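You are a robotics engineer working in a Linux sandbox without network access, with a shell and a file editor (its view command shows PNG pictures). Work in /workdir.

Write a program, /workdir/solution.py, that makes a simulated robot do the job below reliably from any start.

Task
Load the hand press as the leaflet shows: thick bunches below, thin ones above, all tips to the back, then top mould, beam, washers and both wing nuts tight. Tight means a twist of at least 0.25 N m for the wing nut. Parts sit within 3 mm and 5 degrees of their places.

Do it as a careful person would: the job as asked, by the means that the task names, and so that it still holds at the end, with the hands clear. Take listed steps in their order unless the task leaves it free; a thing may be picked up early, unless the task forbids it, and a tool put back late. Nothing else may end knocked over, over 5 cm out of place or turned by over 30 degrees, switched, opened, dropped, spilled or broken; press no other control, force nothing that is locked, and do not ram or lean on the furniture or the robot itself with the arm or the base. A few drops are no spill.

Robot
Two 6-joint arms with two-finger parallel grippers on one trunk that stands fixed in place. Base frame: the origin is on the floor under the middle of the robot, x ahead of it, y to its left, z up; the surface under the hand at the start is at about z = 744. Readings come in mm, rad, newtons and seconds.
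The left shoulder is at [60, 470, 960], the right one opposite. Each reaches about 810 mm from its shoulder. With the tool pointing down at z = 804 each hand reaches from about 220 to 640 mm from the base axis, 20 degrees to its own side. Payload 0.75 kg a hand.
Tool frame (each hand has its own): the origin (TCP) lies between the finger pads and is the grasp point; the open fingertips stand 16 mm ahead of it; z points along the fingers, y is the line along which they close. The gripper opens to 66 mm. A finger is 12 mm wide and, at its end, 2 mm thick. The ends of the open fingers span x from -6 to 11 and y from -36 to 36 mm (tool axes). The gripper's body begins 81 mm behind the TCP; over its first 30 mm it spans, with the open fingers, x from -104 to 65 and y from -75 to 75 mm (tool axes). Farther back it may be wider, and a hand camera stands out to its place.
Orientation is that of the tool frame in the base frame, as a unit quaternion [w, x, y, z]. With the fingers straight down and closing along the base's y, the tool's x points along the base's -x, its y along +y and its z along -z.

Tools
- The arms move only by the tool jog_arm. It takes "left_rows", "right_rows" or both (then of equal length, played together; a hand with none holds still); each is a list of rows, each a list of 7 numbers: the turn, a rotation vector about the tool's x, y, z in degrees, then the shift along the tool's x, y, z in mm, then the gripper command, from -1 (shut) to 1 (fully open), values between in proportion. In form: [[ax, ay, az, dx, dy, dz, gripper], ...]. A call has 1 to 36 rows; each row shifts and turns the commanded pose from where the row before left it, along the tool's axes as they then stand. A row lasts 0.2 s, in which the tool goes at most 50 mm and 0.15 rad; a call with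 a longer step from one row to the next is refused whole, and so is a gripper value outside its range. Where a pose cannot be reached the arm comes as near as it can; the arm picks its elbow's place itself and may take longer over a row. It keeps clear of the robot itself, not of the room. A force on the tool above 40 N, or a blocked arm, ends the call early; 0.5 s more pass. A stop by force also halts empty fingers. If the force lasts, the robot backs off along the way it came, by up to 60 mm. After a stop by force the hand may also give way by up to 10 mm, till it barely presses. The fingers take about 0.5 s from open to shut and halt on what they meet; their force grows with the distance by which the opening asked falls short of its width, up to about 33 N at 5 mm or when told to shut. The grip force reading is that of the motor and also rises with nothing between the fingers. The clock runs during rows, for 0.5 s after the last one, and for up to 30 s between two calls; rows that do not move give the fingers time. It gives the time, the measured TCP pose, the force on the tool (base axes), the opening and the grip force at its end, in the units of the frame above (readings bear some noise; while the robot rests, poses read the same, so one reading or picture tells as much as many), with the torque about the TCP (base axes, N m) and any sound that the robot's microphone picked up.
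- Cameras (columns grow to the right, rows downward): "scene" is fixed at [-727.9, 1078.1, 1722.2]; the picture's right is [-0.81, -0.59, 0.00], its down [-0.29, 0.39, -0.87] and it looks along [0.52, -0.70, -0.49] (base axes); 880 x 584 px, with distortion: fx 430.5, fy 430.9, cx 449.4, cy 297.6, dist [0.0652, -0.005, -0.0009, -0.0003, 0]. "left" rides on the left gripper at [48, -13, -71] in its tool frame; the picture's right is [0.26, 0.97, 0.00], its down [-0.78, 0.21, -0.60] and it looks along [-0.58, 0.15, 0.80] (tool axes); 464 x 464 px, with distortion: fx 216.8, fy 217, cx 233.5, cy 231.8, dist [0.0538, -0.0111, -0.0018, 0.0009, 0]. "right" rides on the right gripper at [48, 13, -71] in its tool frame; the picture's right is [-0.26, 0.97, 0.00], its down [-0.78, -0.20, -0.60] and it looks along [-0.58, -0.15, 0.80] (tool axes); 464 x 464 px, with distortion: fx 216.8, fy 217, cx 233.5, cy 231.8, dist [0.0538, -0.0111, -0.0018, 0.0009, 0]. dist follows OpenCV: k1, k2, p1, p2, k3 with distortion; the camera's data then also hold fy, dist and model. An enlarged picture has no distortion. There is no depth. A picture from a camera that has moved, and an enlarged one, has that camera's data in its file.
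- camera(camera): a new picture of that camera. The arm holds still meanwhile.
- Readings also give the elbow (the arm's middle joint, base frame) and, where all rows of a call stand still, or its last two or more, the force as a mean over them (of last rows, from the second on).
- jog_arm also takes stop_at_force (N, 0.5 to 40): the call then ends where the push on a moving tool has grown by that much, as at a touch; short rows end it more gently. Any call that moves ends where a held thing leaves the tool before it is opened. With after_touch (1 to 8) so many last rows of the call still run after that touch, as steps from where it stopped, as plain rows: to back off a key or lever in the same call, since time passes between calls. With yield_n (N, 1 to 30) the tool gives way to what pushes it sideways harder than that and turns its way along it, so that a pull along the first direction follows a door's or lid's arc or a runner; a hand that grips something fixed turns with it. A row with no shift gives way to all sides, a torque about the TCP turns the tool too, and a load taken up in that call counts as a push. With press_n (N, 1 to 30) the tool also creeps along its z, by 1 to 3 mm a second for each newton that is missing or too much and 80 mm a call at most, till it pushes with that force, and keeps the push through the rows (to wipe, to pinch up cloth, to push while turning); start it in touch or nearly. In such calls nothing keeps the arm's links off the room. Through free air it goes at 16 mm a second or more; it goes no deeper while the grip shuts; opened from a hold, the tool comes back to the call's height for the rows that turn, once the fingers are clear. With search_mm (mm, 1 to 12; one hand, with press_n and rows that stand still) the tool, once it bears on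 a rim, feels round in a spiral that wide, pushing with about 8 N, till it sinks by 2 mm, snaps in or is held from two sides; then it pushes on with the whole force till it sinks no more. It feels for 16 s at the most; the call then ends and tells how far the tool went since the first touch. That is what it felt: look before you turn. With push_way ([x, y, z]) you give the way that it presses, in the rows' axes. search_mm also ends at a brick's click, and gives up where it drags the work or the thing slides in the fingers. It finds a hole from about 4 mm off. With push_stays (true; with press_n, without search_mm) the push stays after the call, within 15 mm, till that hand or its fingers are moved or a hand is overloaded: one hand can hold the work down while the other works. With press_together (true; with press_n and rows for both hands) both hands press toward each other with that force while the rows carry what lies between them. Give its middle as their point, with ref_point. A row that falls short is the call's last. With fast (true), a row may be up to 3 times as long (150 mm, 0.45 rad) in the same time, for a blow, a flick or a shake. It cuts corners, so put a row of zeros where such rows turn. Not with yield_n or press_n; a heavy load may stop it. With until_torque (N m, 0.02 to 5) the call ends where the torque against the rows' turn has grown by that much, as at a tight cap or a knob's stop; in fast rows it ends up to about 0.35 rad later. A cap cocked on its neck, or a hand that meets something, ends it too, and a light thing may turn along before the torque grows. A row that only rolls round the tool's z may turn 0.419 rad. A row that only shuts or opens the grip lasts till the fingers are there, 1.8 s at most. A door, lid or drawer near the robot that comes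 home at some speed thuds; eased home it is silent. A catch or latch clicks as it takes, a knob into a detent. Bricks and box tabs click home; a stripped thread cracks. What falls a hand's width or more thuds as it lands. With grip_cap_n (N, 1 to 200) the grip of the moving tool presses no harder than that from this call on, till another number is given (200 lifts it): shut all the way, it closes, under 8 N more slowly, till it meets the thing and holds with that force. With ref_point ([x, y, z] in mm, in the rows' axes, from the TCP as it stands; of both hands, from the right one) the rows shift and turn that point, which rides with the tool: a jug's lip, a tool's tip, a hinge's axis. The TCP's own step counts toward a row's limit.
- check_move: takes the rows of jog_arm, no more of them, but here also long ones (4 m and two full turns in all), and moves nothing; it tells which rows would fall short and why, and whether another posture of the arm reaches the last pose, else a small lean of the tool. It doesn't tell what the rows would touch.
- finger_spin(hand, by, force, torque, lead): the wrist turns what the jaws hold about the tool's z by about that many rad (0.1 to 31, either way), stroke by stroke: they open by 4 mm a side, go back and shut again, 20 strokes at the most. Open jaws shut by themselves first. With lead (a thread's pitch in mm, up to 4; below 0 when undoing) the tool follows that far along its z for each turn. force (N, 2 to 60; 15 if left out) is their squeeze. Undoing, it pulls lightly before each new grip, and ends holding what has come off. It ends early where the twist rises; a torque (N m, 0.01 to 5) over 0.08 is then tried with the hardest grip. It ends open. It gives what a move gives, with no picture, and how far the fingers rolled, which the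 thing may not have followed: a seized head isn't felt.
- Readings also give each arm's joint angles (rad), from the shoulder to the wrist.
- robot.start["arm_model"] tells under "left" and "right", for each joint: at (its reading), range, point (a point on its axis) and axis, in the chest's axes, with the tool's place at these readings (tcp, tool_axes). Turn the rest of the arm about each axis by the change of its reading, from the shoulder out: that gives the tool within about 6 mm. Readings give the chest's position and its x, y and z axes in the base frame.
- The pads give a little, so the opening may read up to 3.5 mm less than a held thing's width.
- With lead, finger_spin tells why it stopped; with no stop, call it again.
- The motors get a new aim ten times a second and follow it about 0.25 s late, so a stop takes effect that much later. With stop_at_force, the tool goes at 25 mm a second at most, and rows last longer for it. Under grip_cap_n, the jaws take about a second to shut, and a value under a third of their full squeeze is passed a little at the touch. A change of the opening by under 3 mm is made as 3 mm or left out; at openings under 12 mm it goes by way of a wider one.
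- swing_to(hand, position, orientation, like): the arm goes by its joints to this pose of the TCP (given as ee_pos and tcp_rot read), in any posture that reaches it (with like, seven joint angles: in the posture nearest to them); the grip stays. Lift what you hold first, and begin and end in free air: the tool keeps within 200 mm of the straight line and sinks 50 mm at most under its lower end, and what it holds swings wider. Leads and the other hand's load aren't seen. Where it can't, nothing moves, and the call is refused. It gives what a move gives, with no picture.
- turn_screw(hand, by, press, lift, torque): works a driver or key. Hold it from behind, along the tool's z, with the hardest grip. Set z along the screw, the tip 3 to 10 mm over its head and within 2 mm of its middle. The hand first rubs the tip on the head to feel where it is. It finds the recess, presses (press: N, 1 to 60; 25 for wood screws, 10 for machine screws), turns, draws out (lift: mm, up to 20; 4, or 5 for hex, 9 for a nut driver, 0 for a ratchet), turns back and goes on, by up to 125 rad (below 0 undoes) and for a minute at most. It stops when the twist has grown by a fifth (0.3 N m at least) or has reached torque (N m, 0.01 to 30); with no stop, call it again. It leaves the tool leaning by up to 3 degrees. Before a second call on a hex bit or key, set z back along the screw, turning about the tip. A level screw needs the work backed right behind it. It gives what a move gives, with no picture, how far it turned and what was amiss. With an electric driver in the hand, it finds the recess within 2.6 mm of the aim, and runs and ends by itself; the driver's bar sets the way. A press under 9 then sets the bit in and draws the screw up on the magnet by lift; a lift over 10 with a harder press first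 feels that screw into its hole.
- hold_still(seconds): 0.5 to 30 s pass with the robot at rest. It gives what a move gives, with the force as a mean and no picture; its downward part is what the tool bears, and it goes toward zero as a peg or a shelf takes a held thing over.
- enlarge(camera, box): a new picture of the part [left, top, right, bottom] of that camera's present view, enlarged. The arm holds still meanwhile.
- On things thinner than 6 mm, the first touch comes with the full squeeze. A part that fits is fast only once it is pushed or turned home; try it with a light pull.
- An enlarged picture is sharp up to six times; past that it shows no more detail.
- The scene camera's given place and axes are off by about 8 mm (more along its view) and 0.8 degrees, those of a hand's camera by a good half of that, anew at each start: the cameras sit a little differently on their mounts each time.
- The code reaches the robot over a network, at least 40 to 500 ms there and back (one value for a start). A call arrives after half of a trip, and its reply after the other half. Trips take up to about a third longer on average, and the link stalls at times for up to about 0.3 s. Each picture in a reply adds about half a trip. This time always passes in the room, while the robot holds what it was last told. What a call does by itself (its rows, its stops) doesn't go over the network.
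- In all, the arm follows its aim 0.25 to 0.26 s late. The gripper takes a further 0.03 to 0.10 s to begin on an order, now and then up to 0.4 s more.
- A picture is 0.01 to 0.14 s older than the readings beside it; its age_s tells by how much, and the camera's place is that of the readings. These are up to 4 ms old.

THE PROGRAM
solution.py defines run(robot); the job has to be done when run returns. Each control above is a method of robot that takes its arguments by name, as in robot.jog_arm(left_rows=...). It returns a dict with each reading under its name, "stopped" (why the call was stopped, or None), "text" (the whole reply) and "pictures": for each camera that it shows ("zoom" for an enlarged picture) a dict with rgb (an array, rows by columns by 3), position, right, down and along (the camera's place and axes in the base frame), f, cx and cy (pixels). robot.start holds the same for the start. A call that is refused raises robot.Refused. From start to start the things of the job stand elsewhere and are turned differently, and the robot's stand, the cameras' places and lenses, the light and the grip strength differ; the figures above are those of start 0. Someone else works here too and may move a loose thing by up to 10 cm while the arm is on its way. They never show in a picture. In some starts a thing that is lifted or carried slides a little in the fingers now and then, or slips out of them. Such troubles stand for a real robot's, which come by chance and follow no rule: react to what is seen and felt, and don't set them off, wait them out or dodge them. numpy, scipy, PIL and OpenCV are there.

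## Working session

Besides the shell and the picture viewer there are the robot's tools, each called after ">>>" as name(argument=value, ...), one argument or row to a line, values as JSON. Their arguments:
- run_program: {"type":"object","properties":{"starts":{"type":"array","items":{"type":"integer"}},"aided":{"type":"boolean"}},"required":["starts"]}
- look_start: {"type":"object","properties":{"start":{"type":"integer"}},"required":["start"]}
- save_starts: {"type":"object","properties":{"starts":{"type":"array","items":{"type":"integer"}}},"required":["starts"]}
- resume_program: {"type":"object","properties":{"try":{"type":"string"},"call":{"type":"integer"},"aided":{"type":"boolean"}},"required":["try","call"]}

Start 0 reads:
clock: 0.0
left_ee_pos: [334.3, 112.8, 1012.4]
left_tcp_rot: [-0.005, 0.002, 1.0, 0.008]
left_wrist_force: [1.2, -0.1, 1.6]
left_ft_torque: [0.0, -0.05, 0.01]
left_opening: 66.0
left_grasp_force: 0.0
left_joint angles: [0.916, 0.333, 0.0, 1.278, 0.0, 1.55, 0.911]
left_elbow: [153.9, 348.2, 1224.2]
right_ee_pos: [319.8, -148.3, 1013.3]
right_tcp_rot: [-0.005, -0.002, 1.0, -0.006]
right_wrist_force: [-0.6, -0.4, -0.1]
right_ft_torque: [0.03, 0.0, 0.03]
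right_opening: 66.0
right_grasp_force: 0.0
right_joint angles: [0.892, 0.201, 0.0, 1.468, 0.0, 1.491, 0.887]
right_elbow: [134.1, -378.0, 1242.1]
chest position: [0.2, 0.1, 959.9]
chest axes: [[1.0, 0.0003, 0.0], [-0.0003, 1.0, 0.0], [0.0, 0.0, 1.0]]
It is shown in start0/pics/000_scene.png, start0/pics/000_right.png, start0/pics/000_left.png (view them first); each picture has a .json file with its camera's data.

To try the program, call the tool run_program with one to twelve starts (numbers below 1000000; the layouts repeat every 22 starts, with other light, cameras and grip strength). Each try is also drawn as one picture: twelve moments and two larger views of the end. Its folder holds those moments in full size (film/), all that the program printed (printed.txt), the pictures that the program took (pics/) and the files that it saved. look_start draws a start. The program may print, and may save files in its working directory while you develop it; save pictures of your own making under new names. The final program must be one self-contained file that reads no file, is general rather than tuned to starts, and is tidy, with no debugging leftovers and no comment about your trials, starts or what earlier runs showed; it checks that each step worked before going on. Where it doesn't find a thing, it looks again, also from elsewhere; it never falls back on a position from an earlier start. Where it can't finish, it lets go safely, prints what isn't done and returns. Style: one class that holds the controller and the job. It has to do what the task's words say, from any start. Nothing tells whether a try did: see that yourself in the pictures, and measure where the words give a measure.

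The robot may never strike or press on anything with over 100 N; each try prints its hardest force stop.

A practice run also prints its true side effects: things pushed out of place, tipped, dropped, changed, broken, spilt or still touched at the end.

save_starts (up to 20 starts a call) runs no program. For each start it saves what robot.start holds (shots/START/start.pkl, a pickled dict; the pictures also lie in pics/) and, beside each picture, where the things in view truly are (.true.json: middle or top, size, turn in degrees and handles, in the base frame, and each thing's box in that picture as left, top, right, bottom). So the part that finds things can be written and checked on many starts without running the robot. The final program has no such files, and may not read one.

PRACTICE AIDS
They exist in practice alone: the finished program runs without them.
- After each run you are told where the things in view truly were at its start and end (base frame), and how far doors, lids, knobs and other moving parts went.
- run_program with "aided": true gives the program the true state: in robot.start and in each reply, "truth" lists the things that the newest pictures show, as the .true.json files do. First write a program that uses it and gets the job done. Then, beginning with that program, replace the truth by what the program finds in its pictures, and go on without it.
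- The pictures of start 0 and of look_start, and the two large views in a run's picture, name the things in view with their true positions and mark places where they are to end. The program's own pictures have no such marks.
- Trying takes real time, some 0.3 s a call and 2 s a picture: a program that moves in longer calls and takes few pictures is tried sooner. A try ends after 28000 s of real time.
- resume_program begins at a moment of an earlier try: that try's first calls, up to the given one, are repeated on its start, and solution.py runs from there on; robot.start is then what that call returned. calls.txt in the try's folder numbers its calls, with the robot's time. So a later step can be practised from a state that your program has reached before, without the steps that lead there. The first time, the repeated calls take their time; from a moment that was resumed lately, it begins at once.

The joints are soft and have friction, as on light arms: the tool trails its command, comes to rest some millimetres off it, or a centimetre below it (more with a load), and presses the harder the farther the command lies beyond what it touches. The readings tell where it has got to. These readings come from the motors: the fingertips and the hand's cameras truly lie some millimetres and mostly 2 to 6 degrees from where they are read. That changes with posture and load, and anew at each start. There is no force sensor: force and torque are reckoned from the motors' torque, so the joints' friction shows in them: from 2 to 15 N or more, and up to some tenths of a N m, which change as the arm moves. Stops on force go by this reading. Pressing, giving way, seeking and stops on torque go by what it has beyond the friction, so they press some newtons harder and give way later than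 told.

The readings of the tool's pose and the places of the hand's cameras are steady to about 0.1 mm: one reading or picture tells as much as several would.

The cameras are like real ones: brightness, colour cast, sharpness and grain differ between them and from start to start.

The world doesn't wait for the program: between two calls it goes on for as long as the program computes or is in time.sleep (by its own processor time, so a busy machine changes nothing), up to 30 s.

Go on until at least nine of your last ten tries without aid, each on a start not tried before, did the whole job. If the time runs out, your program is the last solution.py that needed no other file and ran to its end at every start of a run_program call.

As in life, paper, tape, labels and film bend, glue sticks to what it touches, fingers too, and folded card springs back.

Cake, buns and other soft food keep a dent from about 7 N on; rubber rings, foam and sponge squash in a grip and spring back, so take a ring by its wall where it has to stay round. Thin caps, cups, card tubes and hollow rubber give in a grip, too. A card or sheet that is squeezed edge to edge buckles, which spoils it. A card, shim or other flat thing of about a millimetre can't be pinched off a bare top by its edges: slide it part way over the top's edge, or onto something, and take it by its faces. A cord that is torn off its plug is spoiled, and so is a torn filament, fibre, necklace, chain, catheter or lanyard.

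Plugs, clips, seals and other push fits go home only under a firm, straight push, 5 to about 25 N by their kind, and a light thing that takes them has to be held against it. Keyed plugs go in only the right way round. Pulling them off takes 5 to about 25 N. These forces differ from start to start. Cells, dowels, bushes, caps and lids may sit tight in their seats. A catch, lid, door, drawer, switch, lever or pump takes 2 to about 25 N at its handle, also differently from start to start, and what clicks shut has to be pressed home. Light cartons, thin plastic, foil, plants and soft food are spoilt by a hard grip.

```bash
cd /workdir; ls -laR . | head -50; cat start0/pics/*.json; nproc; free -g; python3 -V; pip list 2>/dev/null
```

```text
.:
total 16
drwxr-xr-x  4 agent agent 4096 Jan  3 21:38 .
drwxr-xr-x 22 root  root  4096 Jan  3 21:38 ..
drwxr-xr-x  2 agent agent 4096 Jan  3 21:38 pics
drwxr-xr-x  3 agent agent 4096 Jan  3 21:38 start0

./pics:
total 8
drwxr-xr-x 2 agent agent 4096 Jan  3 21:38 .
drwxr-xr-x 4 agent agent 4096 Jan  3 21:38 ..

./start0:
total 12
drwxr-xr-x 3 agent agent 4096 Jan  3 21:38 .
drwxr-xr-x 4 agent agent 4096 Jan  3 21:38 ..
drwxr-xr-x 2 agent agent 4096 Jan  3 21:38 pics

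./start0/pics:
total 1484
drwxr-xr-x 2 agent agent   4096 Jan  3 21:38 .
drwxr-xr-x 3 agent agent   4096 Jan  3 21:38 ..
-rw-r--r-- 1 agent agent    272 Jan  1  1970 000_left.json
-rw-r--r-- 1 agent agent 341661 Jan  1  1970 000_left.png
-rw-r--r-- 1 agent agent    277 Jan  1  1970 000_right.json
-rw-r--r-- 1 agent agent 338601 Jan  1  1970 000_right.png
-rw-r--r-- 1 agent agent    278 Jan  1  1970 000_scene.json
-rw-r--r-- 1 agent agent 814477 Jan  1  1970 000_scene.png
{"position": [286.4, 99.8, 1084.6], "right": [-0.2523, 0.9675, 0.0178], "down": [0.7826, 0.1932, 0.5917], "along": [0.569, 0.1632, -0.806], "f": 216.8, "cx": 233.5, "cy": 231.8, "fy": 217.0, "dist": [0.0538, -0.0111, -0.0018, 0.0009, 0], "model": "radial", "age_s": 0.026}{"position": [272.8, -134.0, 1084.3], "right": [0.2525, 0.9675, -0.0144], "down": [0.7821, -0.1953, 0.5918], "along": [0.5696, -0.1606, -0.806], "f": 216.8, "cx": 233.5, "cy": 231.8, "fy": 217.0, "dist": [0.0538, -0.0111, -0.0018, 0.0009, 0], "model": "radial", "age_s": 0.036}{"position": [-727.9, 1078.1, 1722.2], "right": [-0.8061, -0.5917, 0.0], "down": [-0.2884, 0.3929, -0.8732], "along": [0.5167, -0.7039, -0.4874], "f": 430.5, "cx": 449.4, "cy": 297.6, "fy": 430.9, "dist": [0.0652, -0.005, -0.0009, -0.0003, 0], "model": "radial", "age_s": 0.065}2
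               total        used        free      shared  buff/cache   available
Mem:               3           0           3           0           0           3
Swap:              0           0           0
Python 3.13.15
```

View /workdir/start0/pics/000_scene.png

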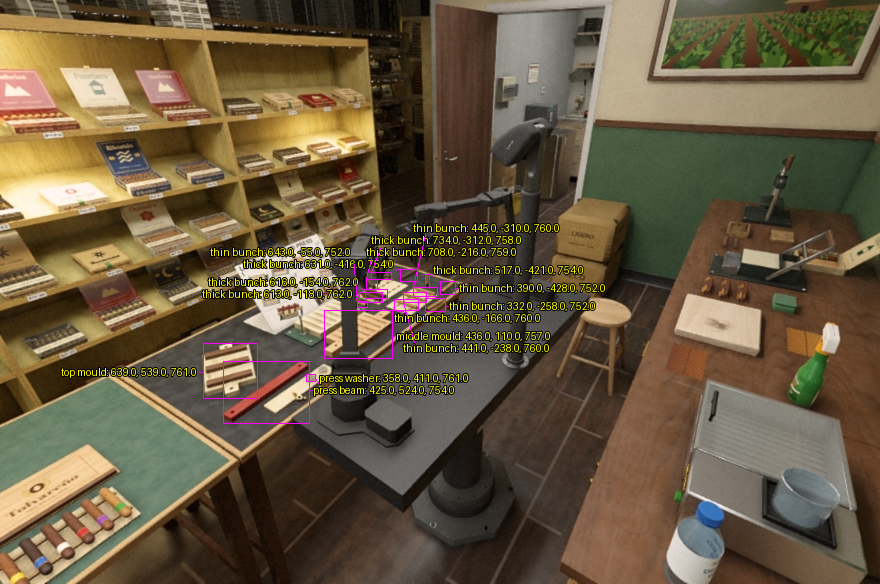

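View /workdir/start0/pics/000_right.png

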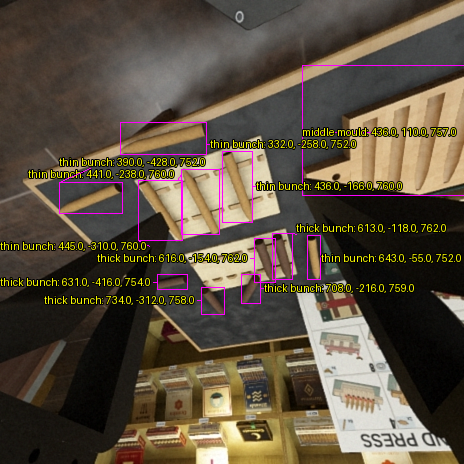

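View /workdir/start0/pics/000_left.png

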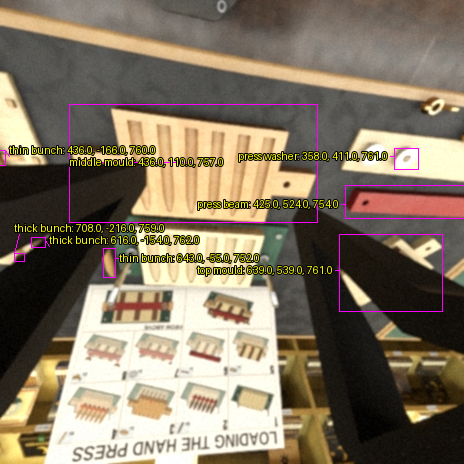

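>>> save_starts(
  starts=[0,1,2,3,4,5,6,7,8,9,10,11,12,13,14,15,16,17,18,19],
)

```text
shots/0: start.pkl, pics/000_scene.true.json, pics/000_right.true.json, pics/000_left.true.json
shots/1: start.pkl, pics/000_scene.true.json, pics/000_right.true.json, pics/000_left.true.json
shots/2: start.pkl, pics/000_scene.true.json, pics/000_right.true.json, pics/000_left.true.json
shots/3: start.pkl, pics/000_scene.true.json, pics/000_right.true.json, pics/000_left.true.json
shots/4: start.pkl, pics/000_scene.true.json, pics/000_right.true.json, pics/000_left.true.json
shots/5: start.pkl, pics/000_scene.true.json, pics/000_right.true.json, pics/000_left.true.json
shots/6: start.pkl, pics/000_scene.true.json, pics/000_right.true.json, pics/000_left.true.json
shots/7: start.pkl, pics/000_scene.true.json, pics/000_right.true.json, pics/000_left.true.json
shots/8: start.pkl, pics/000_scene.true.json, pics/000_right.true.json, pics/000_left.true.json
shots/9: start.pkl, pics/000_scene.true.json, pics/000_right.true.json, pics/000_left.true.json
shots/10: start.pkl, pics/000_scene.true.json, pics/000_right.true.json, pics/000_left.true.json
shots/11: start.pkl, pics/000_scene.true.json, pics/000_right.true.json, pics/000_left.true.json
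shots/12: start.pkl, pics/000_scene.true.json, pics/000_right.true.json, pics/000_left.true.json
shots/13: start.pkl, pics/000_scene.true.json, pics/000_right.true.json, pics/000_left.true.json
shots/14: start.pkl, pics/000_scene.true.json, pics/000_right.true.json, pics/000_left.true.json
shots/15: start.pkl, pics/000_scene.true.json, pics/000_right.true.json, pics/000_left.true.json
shots/16: start.pkl, pics/000_scene.true.json, pics/000_right.true.json, pics/000_left.true.json
shots/17: start.pkl, pics/000_scene.true.json, pics/000_right.true.json, pics/000_left.true.json
shots/18: start.pkl, pics/000_scene.true.json, pics/000_right.true.json, pics/000_left.true.json
shots/19: start.pkl, pics/000_scene.true.json, pics/000_right.true.json, pics/000_left.true.json
```

```bash
cd /workdir; python3 - <<'E'
import pickle, json
d=pickle.load(open('shots/0/start.pkl','rb'))
for k,v in d.items():
    if k=='pictures':
        for c,p in v.items():
            print(c,{a:(b.shape if hasattr(b,'shape') and b.size>20 else b) for a,b in p.items()})
    else: print(k,repr(v))
for c in ['left','right']:
    for t in json.load(open(f'shots/0/pics/000_{c}.true.json'))['things']: print(c,t)
E
python3 -c "
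import pkgutil
print(sorted(m.name for m in pkgutil.iter_modules() if 'site-packages' in str(m.module_finder)))"
```

```text
stopped None
text 'clock: 0.0\nleft_ee_pos: [334.3, 112.8, 1012.4]\nleft_tcp_rot: [-0.005, 0.002, 1.0, 0.008]\nleft_wrist_force: [1.2, -0.1, 1.6]\nleft_ft_torque: [0.0, -0.05, 0.01]\nleft_opening: 66.0\nleft_grasp_force: 0.0\nleft_joint angles: [0.916, 0.333, 0.0, 1.278, 0.0, 1.55, 0.911]\nleft_elbow: [153.9, 348.2, 1224.2]\nright_ee_pos: [319.8, -148.3, 1013.3]\nright_tcp_rot: [-0.005, -0.002, 1.0, -0.006]\nright_wrist_force: [-0.6, -0.4, -0.1]\nright_ft_torque: [0.03, 0.0, 0.03]\nright_opening: 66.0\nright_grasp_force: 0.0\nright_joint angles: [0.892, 0.201, 0.0, 1.468, 0.0, 1.491, 0.887]\nright_elbow: [134.1, -378.0, 1242.1]\nchest position: [0.2, 0.1, 959.9]\nchest axes: [[1.0, 0.0003, 0.0], [-0.0003, 1.0, 0.0], [0.0, 0.0, 1.0]]'
clock 0.0
left_ee_pos [334.3, 112.8, 1012.4]
left_tcp_rot [-0.005, 0.002, 1.0, 0.008]
left_wrist_force [1.2, -0.1, 1.6]
left_ft_torque [0.0, -0.05, 0.01]
left_opening 66.0
left_grasp_force 0.0
left_joint angles [0.916, 0.333, 0.0, 1.278, 0.0, 1.55, 0.911]
left_elbow [153.9, 348.2, 1224.2]
right_ee_pos [319.8, -148.3, 1013.3]
right_tcp_rot [-0.005, -0.002, 1.0, -0.006]
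right_wrist_force [-0.6, -0.4, -0.1]
right_ft_torque [0.03, 0.0, 0.03]
right_opening 66.0
right_grasp_force 0.0
right_joint angles [0.892, 0.201, 0.0, 1.468, 0.0, 1.491, 0.887]
right_elbow [134.1, -378.0, 1242.1]
chest position [0.2, 0.1, 959.9]
chest axes [[1.0, 0.0003, 0.0], [-0.0003, 1.0, 0.0], [0.0, 0.0, 1.0]]
scene {'position': array([-727.9, 1078.1, 1722.2]), 'right': array([-0.8061, -0.5917,  0.    ]), 'down': array([-0.2884,  0.3929, -0.8732]), 'along': array([ 0.5167, -0.7039, -0.4874]), 'f': 430.5, 'cx': 449.4, 'cy': 297.6, 'fy': 430.9, 'dist': array([ 0.0652, -0.005 , -0.0009, -0.0003,  0.    ]), 'model': 'radial', 'age_s': 0.065, 'rgb': (584, 880, 3)}
right {'position': array([ 272.8, -134. , 1084.3]), 'right': array([ 0.2525,  0.9675, -0.0144]), 'down': array([ 0.7821, -0.1953,  0.5918]), 'along': array([ 0.5696, -0.1606, -0.806 ]), 'f': 216.8, 'cx': 233.5, 'cy': 231.8, 'fy': 217.0, 'dist': array([ 0.0538, -0.0111, -0.0018,  0.0009,  0.    ]), 'model': 'radial', 'age_s': 0.036, 'rgb': (464, 464, 3)}
left {'position': array([ 286.4,   99.8, 1084.6]), 'right': array([-0.2523,  0.9675,  0.0178]), 'down': array([0.7826, 0.1932, 0.5917]), 'along': array([ 0.569 ,  0.1632, -0.806 ]), 'f': 216.8, 'cx': 233.5, 'cy': 231.8, 'fy': 217.0, 'dist': array([ 0.0538, -0.0111, -0.0018,  0.0009,  0.    ]), 'model': 'radial', 'age_s': 0.026, 'rgb': (464, 464, 3)}
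arm_model {'left': {'at': [0.91612, 0.33249, 0.00017, 1.27828, -0.00017, 1.54968, 0.91159], 'range': [[-3.05433, 3.05433], [-1.81514, 1.22173], [0.0, 0.0], [0.03491, 3.10669], [-3.05433, 3.05433], [-1.8326, 2.19911], [-3.05433, 3.05433]], 'point': [[60.0, 470.0, -48.0], [60.0, 470.0, 0.0], [60.0, 470.0, 0.0], [153.9, 347.7, 264.1], [275.6, 189.1, 256.1], [336.4, 109.9, 252.1], [335.2, 111.5, 147.4]], 'axis': [[0.0, 0.0, -1.0], [0.7932, 0.6089, 0.0], [0.0, 0.0, 0.0], [0.7932, 0.6089, 0.0], [-0.6084, 0.7926, 0.0401], [0.7932, 0.6089, 0.0001], [0.0114, -0.0151, 0.9998]], 'slides': [False, False, False, False, False, False, False], 'tcp': [334.2, 112.9, 52.4], 'tool_axes': [[-0.9999, 0.0036, 0.0107], [0.0038, 0.9999, 0.015], [-0.0106, 0.0151, -0.9998]]}, 'right': {'at': [0.89099, 0.20089, 0.0, 1.46747, 0.00017, 1.48981, 0.88645], 'range': [[-3.05433, 3.05433], [-1.81514, 1.22173], [0.0, 0.0], [0.03491, 3.10669], [-3.05433, 3.05433], [-1.8326, 2.19911], [-3.05433, 3.05433]], 'point': [[60.0, -470.0, -48.1], [60.0, -470.0, 0.0], [60.0, -470.0, 0.0], [134.3, -378.1, 282.1], [259.4, -223.3, 262.6], [322.0, -145.8, 252.8], [320.9, -147.2, 148.1]], 'axis': [[0.0, 0.0, 1.0], [-0.7777, 0.6286, 0.0], [0.0, 0.0, 0.0], [-0.7777, 0.6286, 0.0], [0.6256, 0.774, -0.0975], [-0.7777, 0.6286, 0.0002], [-0.0106, -0.0128, -0.9999]], 'slides': [False, False, False, False, False, False, False], 'tcp': [319.9, -148.4, 53.1], 'tool_axes': [[-0.9999, -0.0038, 0.0099], [-0.0039, 0.9999, -0.0127], [-0.0098, -0.0128, -0.9999]]}}
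left {'name': 'middle mould', 'centre': [436.0, 110.0, 757.0], 'size': [344.0, 150.0, 26.0], 'yaw': -85.0, 'tilt': 0, 'foot_top_z': [744.0, 770.0], 'box': [69, 104, 317, 222]}
left {'name': 'top mould', 'centre': [639.0, 539.0, 761.0], 'size': [300.0, 150.0, 34.0], 'yaw': 154.0, 'tilt': 0, 'foot_top_z': [744.0, 778.0], 'box': [339, 234, 442, 311]}
left {'name': 'press beam', 'centre': [425.0, 524.0, 754.0], 'size': [300.0, 38.0, 20.0], 'yaw': -84.0, 'tilt': 0, 'foot_top_z': [744.0, 764.0], 'box': [345, 185, 470, 218]}
left {'name': 'thick bunch', 'centre': [613.0, -118.0, 762.0], 'size': [130.0, 20.0, 20.0], 'yaw': 4.0, 'tilt': 0, 'foot_top_z': [752.0, 772.0]}
left {'name': 'thick bunch', 'centre': [616.0, -154.0, 762.0], 'size': [130.0, 20.0, 20.0], 'yaw': 4.0, 'tilt': 0, 'foot_top_z': [752.0, 772.0], 'box': [31, 237, 45, 247]}
left {'name': 'thick bunch', 'centre': [517.0, -421.0, 754.0], 'size': [130.0, 20.0, 20.0], 'yaw': -53.0, 'tilt': 0, 'foot_top_z': [744.0, 764.0]}
left {'name': 'thick bunch', 'centre': [631.0, -416.0, 754.0], 'size': [130.0, 20.0, 20.0], 'yaw': -88.0, 'tilt': 0, 'foot_top_z': [744.0, 764.0]}
left {'name': 'thick bunch', 'centre': [708.0, -216.0, 759.0], 'size': [130.0, 20.0, 20.0], 'yaw': -28.0, 'tilt': 10, 'foot_top_z': [739.0, 779.0], 'box': [14, 253, 24, 261]}
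left {'name': 'thick bunch', 'centre': [734.0, -312.0, 758.0], 'size': [130.0, 20.0, 20.0], 'yaw': 2.0, 'tilt': 6, 'foot_top_z': [741.0, 775.0]}
left {'name': 'thin bunch', 'centre': [643.0, -55.0, 752.0], 'size': [130.0, 16.0, 16.0], 'yaw': 3.0, 'tilt': 0, 'foot_top_z': [744.0, 760.0], 'box': [103, 248, 115, 277]}
left {'name': 'thin bunch', 'centre': [436.0, -166.0, 760.0], 'size': [130.0, 16.0, 16.0], 'yaw': 4.0, 'tilt': 0, 'foot_top_z': [752.0, 768.0], 'box': [-3, 150, 5, 165]}
left {'name': 'thin bunch', 'centre': [332.0, -258.0, 752.0], 'size': [130.0, 16.0, 16.0], 'yaw': -92.0, 'tilt': 0, 'foot_top_z': [744.0, 760.0]}
left {'name': 'thin bunch', 'centre': [441.0, -238.0, 760.0], 'size': [130.0, 16.0, 16.0], 'yaw': -176.0, 'tilt': 0, 'foot_top_z': [752.0, 768.0]}
left {'name': 'thin bunch', 'centre': [390.0, -428.0, 752.0], 'size': [130.0, 16.0, 16.0], 'yaw': -83.0, 'tilt': 0, 'foot_top_z': [744.0, 760.0]}
left {'name': 'thin bunch', 'centre': [445.0, -310.0, 760.0], 'size': [130.0, 16.0, 16.0], 'yaw': 4.0, 'tilt': 0, 'foot_top_z': [752.0, 768.0]}
left {'name': 'press washer', 'centre': [358.0, 411.0, 761.0], 'size': [30.0, 30.0, 2.0], 'yaw': -86.0, 'tilt': 0, 'foot_top_z': [760.0, 762.0], 'box': [394, 148, 418, 169]}
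right {'name': 'middle mould', 'centre': [436.0, 110.0, 757.0], 'size': [344.0, 150.0, 26.0], 'yaw': -85.0, 'tilt': 0, 'foot_top_z': [744.0, 770.0], 'box': [302, 65, 473, 195]}
right {'name': 'top mould', 'centre': [639.0, 539.0, 761.0], 'size': [300.0, 150.0, 34.0], 'yaw': 154.0, 'tilt': 0, 'foot_top_z': [744.0, 778.0]}
right {'name': 'press beam', 'centre': [425.0, 524.0, 754.0], 'size': [300.0, 38.0, 20.0], 'yaw': -84.0, 'tilt': 0, 'foot_top_z': [744.0, 764.0]}
right {'name': 'thick bunch', 'centre': [613.0, -118.0, 762.0], 'size': [130.0, 20.0, 20.0], 'yaw': 4.0, 'tilt': 0, 'foot_top_z': [752.0, 772.0], 'box': [272, 233, 292, 279]}
right {'name': 'thick bunch', 'centre': [616.0, -154.0, 762.0], 'size': [130.0, 20.0, 20.0], 'yaw': 4.0, 'tilt': 0, 'foot_top_z': [752.0, 772.0], 'box': [254, 238, 275, 282]}
right {'name': 'thick bunch', 'centre': [517.0, -421.0, 754.0], 'size': [130.0, 20.0, 20.0], 'yaw': -53.0, 'tilt': 0, 'foot_top_z': [744.0, 764.0]}
right {'name': 'thick bunch', 'centre': [631.0, -416.0, 754.0], 'size': [130.0, 20.0, 20.0], 'yaw': -88.0, 'tilt': 0, 'foot_top_z': [744.0, 764.0], 'box': [157, 274, 187, 289]}
right {'name': 'thick bunch', 'centre': [708.0, -216.0, 759.0], 'size': [130.0, 20.0, 20.0], 'yaw': -28.0, 'tilt': 10, 'foot_top_z': [739.0, 779.0], 'box': [241, 274, 260, 303]}
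right {'name': 'thick bunch', 'centre': [734.0, -312.0, 758.0], 'size': [130.0, 20.0, 20.0], 'yaw': 2.0, 'tilt': 6, 'foot_top_z': [741.0, 775.0], 'box': [201, 287, 224, 314]}
right {'name': 'thin bunch', 'centre': [643.0, -55.0, 752.0], 'size': [130.0, 16.0, 16.0], 'yaw': 3.0, 'tilt': 0, 'foot_top_z': [744.0, 760.0], 'box': [307, 235, 320, 279]}
right {'name': 'thin bunch', 'centre': [436.0, -166.0, 760.0], 'size': [130.0, 16.0, 16.0], 'yaw': 4.0, 'tilt': 0, 'foot_top_z': [752.0, 768.0], 'box': [222, 151, 252, 222]}
right {'name': 'thin bunch', 'centre': [332.0, -258.0, 752.0], 'size': [130.0, 16.0, 16.0], 'yaw': -92.0, 'tilt': 0, 'foot_top_z': [744.0, 760.0], 'box': [120, 122, 206, 154]}
right {'name': 'thin bunch', 'centre': [441.0, -238.0, 760.0], 'size': [130.0, 16.0, 16.0], 'yaw': -176.0, 'tilt': 0, 'foot_top_z': [752.0, 768.0], 'box': [181, 169, 219, 234]}
right {'name': 'thin bunch', 'centre': [390.0, -428.0, 752.0], 'size': [130.0, 16.0, 16.0], 'yaw': -83.0, 'tilt': 0, 'foot_top_z': [744.0, 760.0], 'box': [59, 182, 122, 213]}
right {'name': 'thin bunch', 'centre': [445.0, -310.0, 760.0], 'size': [130.0, 16.0, 16.0], 'yaw': 4.0, 'tilt': 0, 'foot_top_z': [752.0, 768.0], 'box': [138, 180, 182, 240]}
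right {'name': 'press washer', 'centre': [358.0, 411.0, 761.0], 'size': [30.0, 30.0, 2.0], 'yaw': -86.0, 'tilt': 0, 'foot_top_z': [760.0, 762.0]}
['OpenGL', 'PIL', 'absl', 'etils', 'fsspec', 'glfw', 'importlib_resources', 'mujoco', 'numpy', 'scipy', 'typing_extensions', 'zipp']
```

```bash
cd /workdir; python3 - <<'E'
import cv2, numpy as np
rows=[]
for s in range(20):
    im=cv2.imread(f'shots/{s}/pics/000_scene.png')
    rows.append(cv2.resize(im,(440,292),interpolation=cv2.INTER_AREA))
m=np.vstack([np.hstack(rows[i*4:i*4+4]) for i in range(5)])
cv2.imwrite('/tmp/m.png',m)
E
```

```text
(no output)
```

View /tmp/m.png

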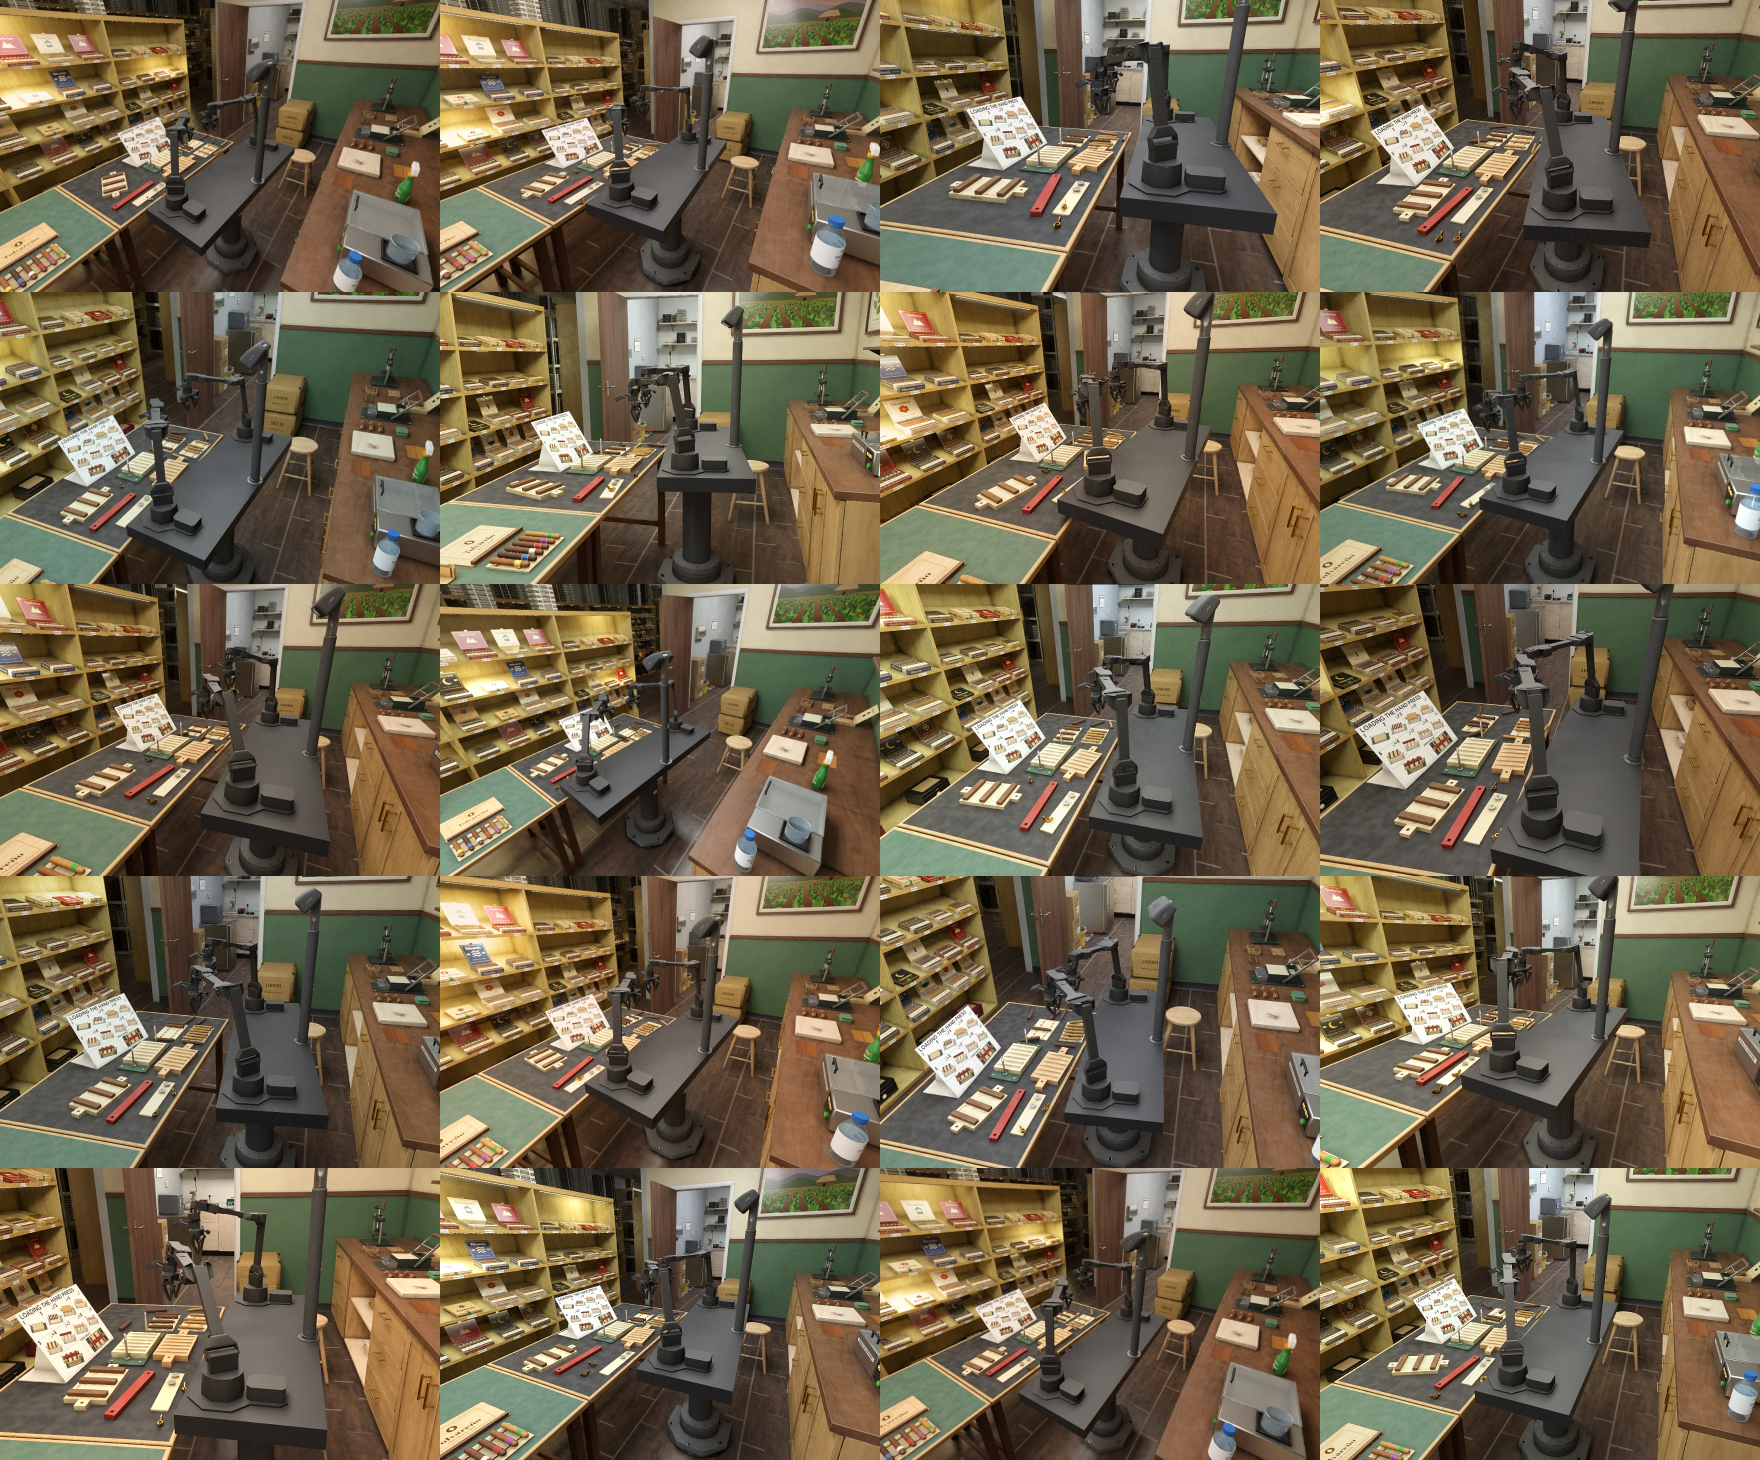

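```bash
cd /workdir; cat > solution.py <<'E'
import numpy as np, json
def run(robot):
    print(json.dumps(robot.start.get('truth'))[:6000])
    print([m for m in dir(robot) if not m.startswith('_')])
    for cam,box in [('left',[50,250,290,464]),('left',[60,360,180,464]),('left',[170,360,290,464]),('left',[70,275,190,380]),('left',[170,275,290,380]),('left',[100,190,300,320]),('left',[100,90,320,230]),('left',[350,90,464,200]),('left',[330,220,464,330]),('right',[130,130,290,250]),('right',[180,220,330,330])]:
        r=robot.enlarge(camera=cam,box=box)
        print(r['text'], {k:(v.shape if k=='rgb' else v) for k,v in r['pictures']['zoom'].items()})
    print(r.keys())
E
python3 - <<'E'
import json
for s in range(20):
    seen={}
    for c in ['scene','left','right']:
        for t in json.load(open(f'/workdir/shots/{s}/pics/000_{c}.true.json'))['things']:
            seen[(t['name'],tuple(t['centre']))]=t
    print(s,'; '.join(f"{t['name'].replace(' bunch','')} {[int(x) for x in t['centre']]} {int(t['yaw'])}/{t['tilt']}" for t in seen.values()))
E
```

```text
0 middle mould [436, 110, 757] -85/0; top mould [639, 539, 761] 154/0; press beam [425, 524, 754] -84/0; thick [613, -118, 762] 4/0; thick [616, -154, 762] 4/0; thick [517, -421, 754] -53/0; thick [631, -416, 754] -88/0; thick [708, -216, 759] -28/10; thick [734, -312, 758] 2/6; thin [643, -55, 752] 3/0; thin [436, -166, 760] 4/0; thin [332, -258, 752] -92/0; thin [441, -238, 760] -176/0; thin [390, -428, 752] -83/0; thin [445, -310, 760] 4/0; press washer [358, 411, 761] -86/0
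1 middle mould [374, 61, 744] -91/0; top mould [644, 465, 748] 96/0; press beam [461, 433, 741] -91/0; thick [599, -142, 741] 4/0; thick [550, -229, 749] -4/0; thick [548, -265, 749] 176/0; thick [627, -468, 741] 155/0; thick [543, -337, 749] -4/0; thick [247, -346, 741] -107/0; thin [356, -144, 739] 177/0; thin [332, -216, 747] -8/10; thin [418, -454, 739] 24/0; thin [366, -290, 747] 176/0; thin [363, -326, 747] -4/0; thin [361, -362, 747] -4/0; press washer [368, 381, 748] -93/0
2 middle mould [390, 78, 743] -101/0; top mould [699, 461, 747] -180/0; press beam [469, 449, 740] -83/0; thick [590, -102, 740] -169/0; thick [571, -178, 748] -2/0; thick [570, -214, 748] 178/0; thick [414, -209, 749] -2/4; thick [567, -286, 748] -2/0; thick [566, -322, 748] 178/0; thin [392, -136, 746] 178/0; thin [391, -172, 746] -2/0; thin [397, -422, 738] 165/0; thin [280, -343, 738] -93/0; thin [388, -280, 746] -2/0; thin [386, -316, 746] -2/0; press washer [370, 410, 747] -92/0
3 middle mould [388, 60, 759] -102/0; top mould [631, 360, 763] 82/0; press beam [510, 431, 756] -106/0; thick [579, -242, 764] 177/7; thick [500, -268, 764] -13/0; thick [528, -521, 756] 20/0; thick [484, -339, 764] -13/0; thick [311, -469, 756] -25/0; thick [469, -409, 764] 167/0; thin [337, -184, 762] 172/0; thin [229, -179, 754] 87/0; thin [327, -255, 762] -8/0; thin [535, -187, 754] -12/0; thin [317, -326, 762] -8/0; thin [192, -338, 754] -97/0; press washer [411, 346, 763] -103/0
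4 middle mould [345, 57, 749] -84/0; top mould [542, 510, 752] -84/0; press beam [382, 485, 745] -87/0; thick [558, -164, 754] 6/0; thick [570, -103, 746] 174/0; thick [604, -417, 746] -158/0; thick [569, -272, 754] 6/0; thick [573, -308, 754] 6/0; thick [577, -343, 754] -174/0; thin [393, -470, 744] -46/0; thin [364, -217, 752] 2/0; thin [365, -253, 752] 2/0; thin [366, -289, 752] -178/0; thin [394, -127, 744] 176/180; thin [368, -361, 752] 2/0; press washer [294, 384, 753] -85/0
5 middle mould [411, 102, 746] -99/0; top mould [744, 518, 750] 154/0; press beam [497, 506, 743] -96/0; thick [541, -132, 751] -9/0; thick [629, -217, 743] -99/0; thick [587, -85, 743] -6/0; thick [524, -239, 751] -9/0; thick [284, -379, 743] -20/0; thick [511, -403, 743] -68/0; thin [363, -104, 749] 171/0; thin [358, -140, 749] -9/0; thin [352, -175, 749] -9/0; thin [346, -211, 749] 171/0; thin [341, -247, 749] -9/0; thin [403, -357, 741] 80/0; press washer [396, 442, 750] -91/0
6 middle mould [312, 60, 746] 121/0; top mould [523, 543, 750] -98/0; press beam [355, 480, 743] 100/0; thick [529, -135, 751] 9/0; thick [630, -121, 743] -82/0; thick [540, -207, 751] -171/0; thick [546, -242, 751] 9/0; thick [578, -404, 743] -147/0; thick [557, -313, 751] -171/0; thin [362, -160, 749] -175/0; thin [365, -196, 749] 5/0; thin [368, -231, 749] 5/0; thin [416, -405, 741] 174/0; thin [374, -303, 749] 5/0; thin [377, -339, 749] 5/0; press washer [251, 347, 750] -93/0
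7 middle mould [362, 120, 746] 95/0; top mould [669, 509, 750] -169/0; press beam [445, 495, 743] -75/0; thick [534, -129, 751] 8/0; thick [539, -165, 751] 8/0; thick [544, -200, 751] -172/0; thick [510, -411, 743] 158/0; thick [553, -272, 751] 8/0; thick [716, -243, 743] 20/0; thin [367, -115, 749] -177/0; thin [368, -151, 749] 3/0; thin [370, -187, 749] 3/0; thin [372, -223, 749] -177/0; thin [341, -411, 741] 143/0; thin [375, -295, 749] 3/0; press washer [280, 405, 750] -94/0
8 middle mould [452, -10, 750] -98/0; top mould [738, 398, 754] 83/0; press beam [529, 347, 747] -102/0; thick [666, -241, 751] 25/22; thick [596, -321, 756] -5/0; thick [394, -526, 748] -10/0; thick [488, -258, 756] 96/0; thick [586, -429, 756] -5/0; thick [583, -464, 756] 175/0; thin [309, -346, 745] -95/0; thin [417, -305, 753] -5/0; thin [413, -341, 753] -5/0; thin [327, -119, 745] -100/0; thin [407, -413, 753] -5/0; thin [404, -448, 753] -5/0; press washer [428, 277, 755] -95/0
9 middle mould [291, 47, 745] -86/0; top mould [555, 501, 749] -76/0; press beam [350, 441, 742] -89/0; thick [693, -247, 742] 96/0; thick [472, -128, 742] 19/120; thick [558, -461, 742] 17/0; thick [492, -294, 750] 4/0; thick [495, -330, 750] 4/0; thick [497, -366, 750] -176/0; thin [337, -147, 740] 4/0; thin [329, -233, 748] 3/0; thin [331, -269, 748] 3/0; thin [333, -305, 748] -177/0; thin [335, -340, 748] 3/0; thin [313, -498, 740] 176/0; press washer [283, 336, 750] -84/0
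10 middle mould [361, 146, 758] -100/0; top mould [701, 494, 762] 2/0; press beam [439, 503, 755] -90/0; thick [573, -92, 763] 1/0; thick [412, -386, 755] -127/0; thick [574, -164, 763] -179/0; thick [561, -381, 755] -126/0; thick [576, -236, 763] 1/0; thick [576, -272, 763] -179/0; thin [383, -106, 761] 179/0; thin [382, -142, 761] -1/0; thin [381, -178, 761] -1/0; thin [380, -214, 761] 179/0; thin [379, -250, 761] -1/0; thin [316, -392, 753] -69/0; press washer [326, 477, 763] -98/0
11 middle mould [343, 44, 762] -80/0; top mould [515, 431, 766] -90/0; press beam [368, 432, 759] -84/0; thick [634, -111, 764] -129/16; thick [668, -194, 767] 2/0; thick [670, -230, 767] -178/0; thick [557, -444, 759] -130/0; thick [673, -302, 767] 2/0; thick [748, -386, 764] 117/5; thin [412, -144, 757] -177/120; thin [387, -227, 765] 6/0; thin [391, -263, 765] 6/0; thin [394, -298, 765] -174/0; thin [398, -334, 765] 6/0; thin [285, -271, 757] 88/0; press washer [290, 377, 766] -89/0
12 middle mould [452, 102, 748] -103/0; top mould [713, 441, 751] -108/0; press beam [569, 465, 744] -103/0; thick [411, -113, 745] 170/0; thick [598, -138, 745] -3/0; thick [573, -324, 753] -8/1; thick [500, -442, 745] 69/0; thick [413, -437, 745] -112/0; thick [565, -359, 753] 172/0; thin [413, -154, 751] 172/0; thin [408, -190, 751] -8/0; thin [403, -226, 751] -8/0; thin [397, -261, 751] 172/0; thin [392, -297, 751] -8/0; thin [387, -332, 751] -8/0; press washer [454, 391, 752] -98/0
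13 middle mould [340, 139, 753] -80/0; top mould [656, 517, 757] 179/0; press beam [396, 503, 750] -79/0; thick [625, -141, 758] -5/0; thick [622, -177, 758] -5/0; thick [619, -213, 758] 175/0; thick [620, -377, 755] 92/5; thick [613, -284, 758] -5/0; thick [463, -388, 750] -162/0; thin [381, -101, 756] 179/0; thin [380, -137, 756] -1/0; thin [380, -173, 756] -1/0; thin [379, -209, 756] 179/0; thin [378, -245, 756] -1/0; thin [306, -342, 748] 157/0; press washer [302, 463, 757] -88/0
14 middle mould [336, 225, 757] -99/0; top mould [597, 547, 761] 73/0; press beam [448, 566, 754] -93/0; thick [547, -7, 764] 27/2; thick [418, -336, 754] 88/0; thick [505, -129, 762] 174/0; thick [474, -310, 756] 73/2; thick [320, 11, 754] 178/0; thick [635, -313, 754] -87/0; thin [301, -54, 760] 180/0; thin [301, -90, 760] 0/0; thin [301, -126, 760] 0/0; thin [301, -162, 760] 180/0; thin [301, -198, 760] 0/0; thin [290, -249, 761] -158/3; press washer [354, 508, 762] -96/0
15 middle mould [366, 146, 763] -89/0; top mould [505, 508, 767] -83/0; press beam [388, 496, 760] 96/0; thick [652, -111, 768] 4/0; thick [654, -147, 768] 4/0; thick [570, -25, 760] 169/0; thick [659, -219, 768] 4/0; thick [725, -309, 767] 99/7; thick [548, -387, 760] 32/0; thin [404, -85, 766] -176/0; thin [406, -121, 766] 4/0; thin [408, -156, 766] 4/0; thin [303, -157, 758] 99/0; thin [413, -228, 766] 4/0; thin [420, -360, 758] -76/0; press washer [320, 439, 767] -81/0
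16 middle mould [362, -25, 746] -87/0; top mould [550, 333, 750] 94/0; press beam [406, 369, 743] -95/0; thick [513, -234, 751] 6/0; thick [698, -248, 743] -91/0; thick [521, -305, 751] -174/0; thick [627, -488, 743] 20/0; thick [528, -377, 751] 6/0; thick [532, -413, 751] -174/0; thin [353, -253, 749] -179/0; thin [248, -240, 741] -88/0; thin [353, -325, 749] 1/0; thin [354, -361, 749] -179/0; thin [393, -551, 741] 27/0; thin [354, -433, 749] 1/0; press washer [288, 286, 750] -87/0
17 middle mould [419, 121, 745] -88/0; top mould [748, 539, 748] 81/0; press beam [587, 499, 741] -97/0; thick [571, -122, 750] 0/0; thick [571, -158, 750] 0/0; thick [691, -54, 742] -101/0; thick [365, -396, 742] -147/0; thick [637, -435, 742] 49/0; thick [571, -302, 750] 180/0; thin [407, -118, 748] 177/0; thin [404, -154, 748] -3/0; thin [402, -190, 748] -3/0; thin [286, -308, 740] -90/0; thin [398, -262, 748] -3/0; thin [396, -298, 748] -3/0; press washer [374, 404, 749] -94/0
18 middle mould [430, 39, 756] -92/0; top mould [651, 472, 760] 94/0; press beam [517, 408, 753] -89/0; thick [604, -210, 761] -2/0; thick [671, -170, 753] -2/0; thick [602, -282, 761] 178/0; thick [743, -455, 753] -44/0; thick [600, -354, 761] -2/0; thick [599, -390, 761] 178/0; thin [424, -205, 759] 178/0; thin [423, -241, 759] -2/0; thin [439, -162, 751] 172/0; thin [421, -313, 759] 178/0; thin [447, -488, 751] -53/0; thin [330, -451, 751] -99/0; press washer [415, 382, 760] -91/0
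19 middle mould [375, 23, 744] -83/0; top mould [636, 417, 748] -154/0; press beam [405, 398, 741] -96/0; thick [552, -198, 749] 0/0; thick [552, -234, 749] 0/0; thick [440, -440, 741] 9/0; thick [389, -532, 741] 24/0; thick [545, -376, 749] -89/0; thick [714, -408, 741] -29/0; thin [374, -216, 747] -179/0; thin [375, -252, 747] 1/0; thin [275, -397, 739] 89/0; thin [376, -324, 747] -179/0; thin [377, -360, 747] 1/0; thin [378, -396, 747] 1/0; press washer [319, 304, 748] -88/0
```

>>> run_program(
  starts=[0],
  aided=true,
)

```text
start 0: the program ran to its end; ended at 8 s after 11 calls; force stops 0; side effects: none; picture: runs/002_start0/film.png
truly, at the start (base frame, mm): middle mould middle [436.0, 110.0, 757.0], turned -85.0 degrees; top mould middle [639.0, 539.0, 761.0], turned 154.0 degrees; press beam middle [425.0, 524.0, 754.0], turned -84.0 degrees; thick bunch middle [613.0, -118.0, 762.0], turned 4.0 degrees; thick bunch middle [616.0, -154.0, 762.0], turned 4.0 degrees; thick bunch middle [517.0, -421.0, 754.0], turned -53.0 degrees; thick bunch middle [631.0, -416.0, 754.0], turned -88.0 degrees; thick bunch middle [708.0, -216.0, 759.0], turned -28.0 degrees; thick bunch middle [734.0, -312.0, 758.0], turned 2.0 degrees; thin bunch middle [643.0, -55.0, 752.0], turned 3.0 degrees; thin bunch middle [436.0, -166.0, 760.0], turned 4.0 degrees; thin bunch middle [332.0, -258.0, 752.0], turned -92.0 degrees; thin bunch middle [441.0, -238.0, 760.0], turned -176.0 degrees; thin bunch middle [390.0, -428.0, 752.0], turned -83.0 degrees; thin bunch middle [445.0, -310.0, 760.0], turned 4.0 degrees; press washer middle [358.0, 411.0, 761.0], turned -86.0 degrees
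truly, at the end (base frame, mm): middle mould middle [436.0, 110.0, 757.0], turned -85.0 degrees; top mould middle [639.0, 539.0, 761.0], turned 154.0 degrees; press beam middle [425.0, 524.0, 754.0], turned -84.0 degrees; thick bunch middle [613.0, -118.0, 762.0], turned 4.0 degrees; thick bunch middle [616.0, -154.0, 762.0], turned 4.0 degrees; thick bunch middle [517.0, -421.0, 754.0], turned -53.0 degrees; thick bunch middle [631.0, -416.0, 754.0], turned -88.0 degrees; thick bunch middle [708.0, -216.0, 759.0], turned -28.0 degrees; thick bunch middle [734.0, -312.0, 758.0], turned 2.0 degrees; thin bunch middle [643.0, -55.0, 752.0], turned 3.0 degrees; thin bunch middle [436.0, -166.0, 760.0], turned 4.0 degrees; thin bunch middle [332.0, -258.0, 752.0], turned -92.0 degrees; thin bunch middle [441.0, -238.0, 760.0], turned -176.0 degrees; thin bunch middle [390.0, -428.0, 752.0], turned -83.0 degrees; thin bunch middle [445.0, -310.0, 760.0], turned 4.0 degrees; press washer middle [358.0, 411.0, 761.0], turned -86.0 degrees
.97 times; it has an f, cx and cy of its own {'position': array([ 286.3,   99.7, 1084.6]), 'right': array([-0.252 ,  0.9676,  0.0183]), 'down': array([0.7829, 0.1927, 0.5915]), 'along': array([ 0.5687,  0.1634, -0.8061]), 'f': 860.8, 'cx': 633.4, 'cy': -140.3, 'age_s': 0.047, 'rgb': (464, 464, 3)}
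3.89 times; it has an f, cx and cy of its own {'position': array([ 286.3,   99.7, 1084.6]), 'right': array([-0.252 ,  0.9676,  0.0183]), 'down': array([0.7829, 0.1927, 0.5915]), 'along': array([ 0.5687,  0.1634, -0.8061]), 'f': 842.8, 'cx': 245.6, 'cy': -134.2, 'age_s': 0.019, 'rgb': (464, 464, 3)}
2.35 times; it has an f, cx and cy of its own {'position': array([ 286.3,   99.7, 1084.6]), 'right': array([-0.252 ,  0.9676,  0.0183]), 'down': array([0.7829, 0.1927, 0.5915]), 'along': array([ 0.5687,  0.1634, -0.8061]), 'f': 509.7, 'cx': 308.5, 'cy': 177.9, 'age_s': 0.038, 'rgb': (464, 464, 3)}
2.14 times; it has an f, cx and cy of its own {'position': array([ 286.3,   99.7, 1084.6]), 'right': array([-0.252 ,  0.9676,  0.0183]), 'down': array([0.7829, 0.1927, 0.5915]), 'along': array([ 0.5687,  0.1634, -0.8061]), 'f': 463.5, 'cx': 280.7, 'cy': 381.6, 'age_s': 0.038, 'rgb': (464, 464, 3)}
4.31 times; it has an f, cx and cy of its own {'position': array([ 286.3,   99.7, 1084.6]), 'right': array([-0.252 ,  0.9676,  0.0183]), 'down': array([0.7829, 0.1927, 0.5915]), 'along': array([ 0.5687,  0.1634, -0.8061]), 'f': 935.4, 'cx': -485.7, 'cy': 591.7, 'age_s': 0.027, 'rgb': (464, 464, 3)}
3.70 times; it has an f, cx and cy of its own {'position': array([ 286.3,   99.7, 1084.6]), 'right': array([-0.252 ,  0.9676,  0.0183]), 'down': array([0.7829, 0.1927, 0.5915]), 'along': array([ 0.5687,  0.1634, -0.8061]), 'f': 801.2, 'cx': -350.0, 'cy': 75.0, 'age_s': 0.036, 'rgb': (464, 464, 3)}
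2.92 times; it has an f, cx and cy of its own {'position': array([ 272.6, -133.9, 1084.4]), 'right': array([ 0.2524,  0.9676, -0.0139]), 'down': array([ 0.7829, -0.1958,  0.5906]), 'along': array([ 0.5688, -0.1598, -0.8069]), 'f': 634.0, 'cx': 299.5, 'cy': 352.0, 'age_s': 0.026, 'rgb': (464, 464, 3)}
3.12 times; it has an f, cx and cy of its own {'position': array([ 272.6, -133.9, 1084.4]), 'right': array([ 0.2524,  0.9676, -0.0139]), 'down': array([ 0.7829, -0.1958,  0.5906]), 'along': array([ 0.5688, -0.1598, -0.8069]), 'f': 676.3, 'cx': 166.3, 'cy': 98.5, 'age_s': 0.038, 'rgb': (464, 464, 3)}
dict_keys(['stopped', 'text', '3.12 times; it has an f, cx and cy of its own', 'truth', 'pictures'])
```

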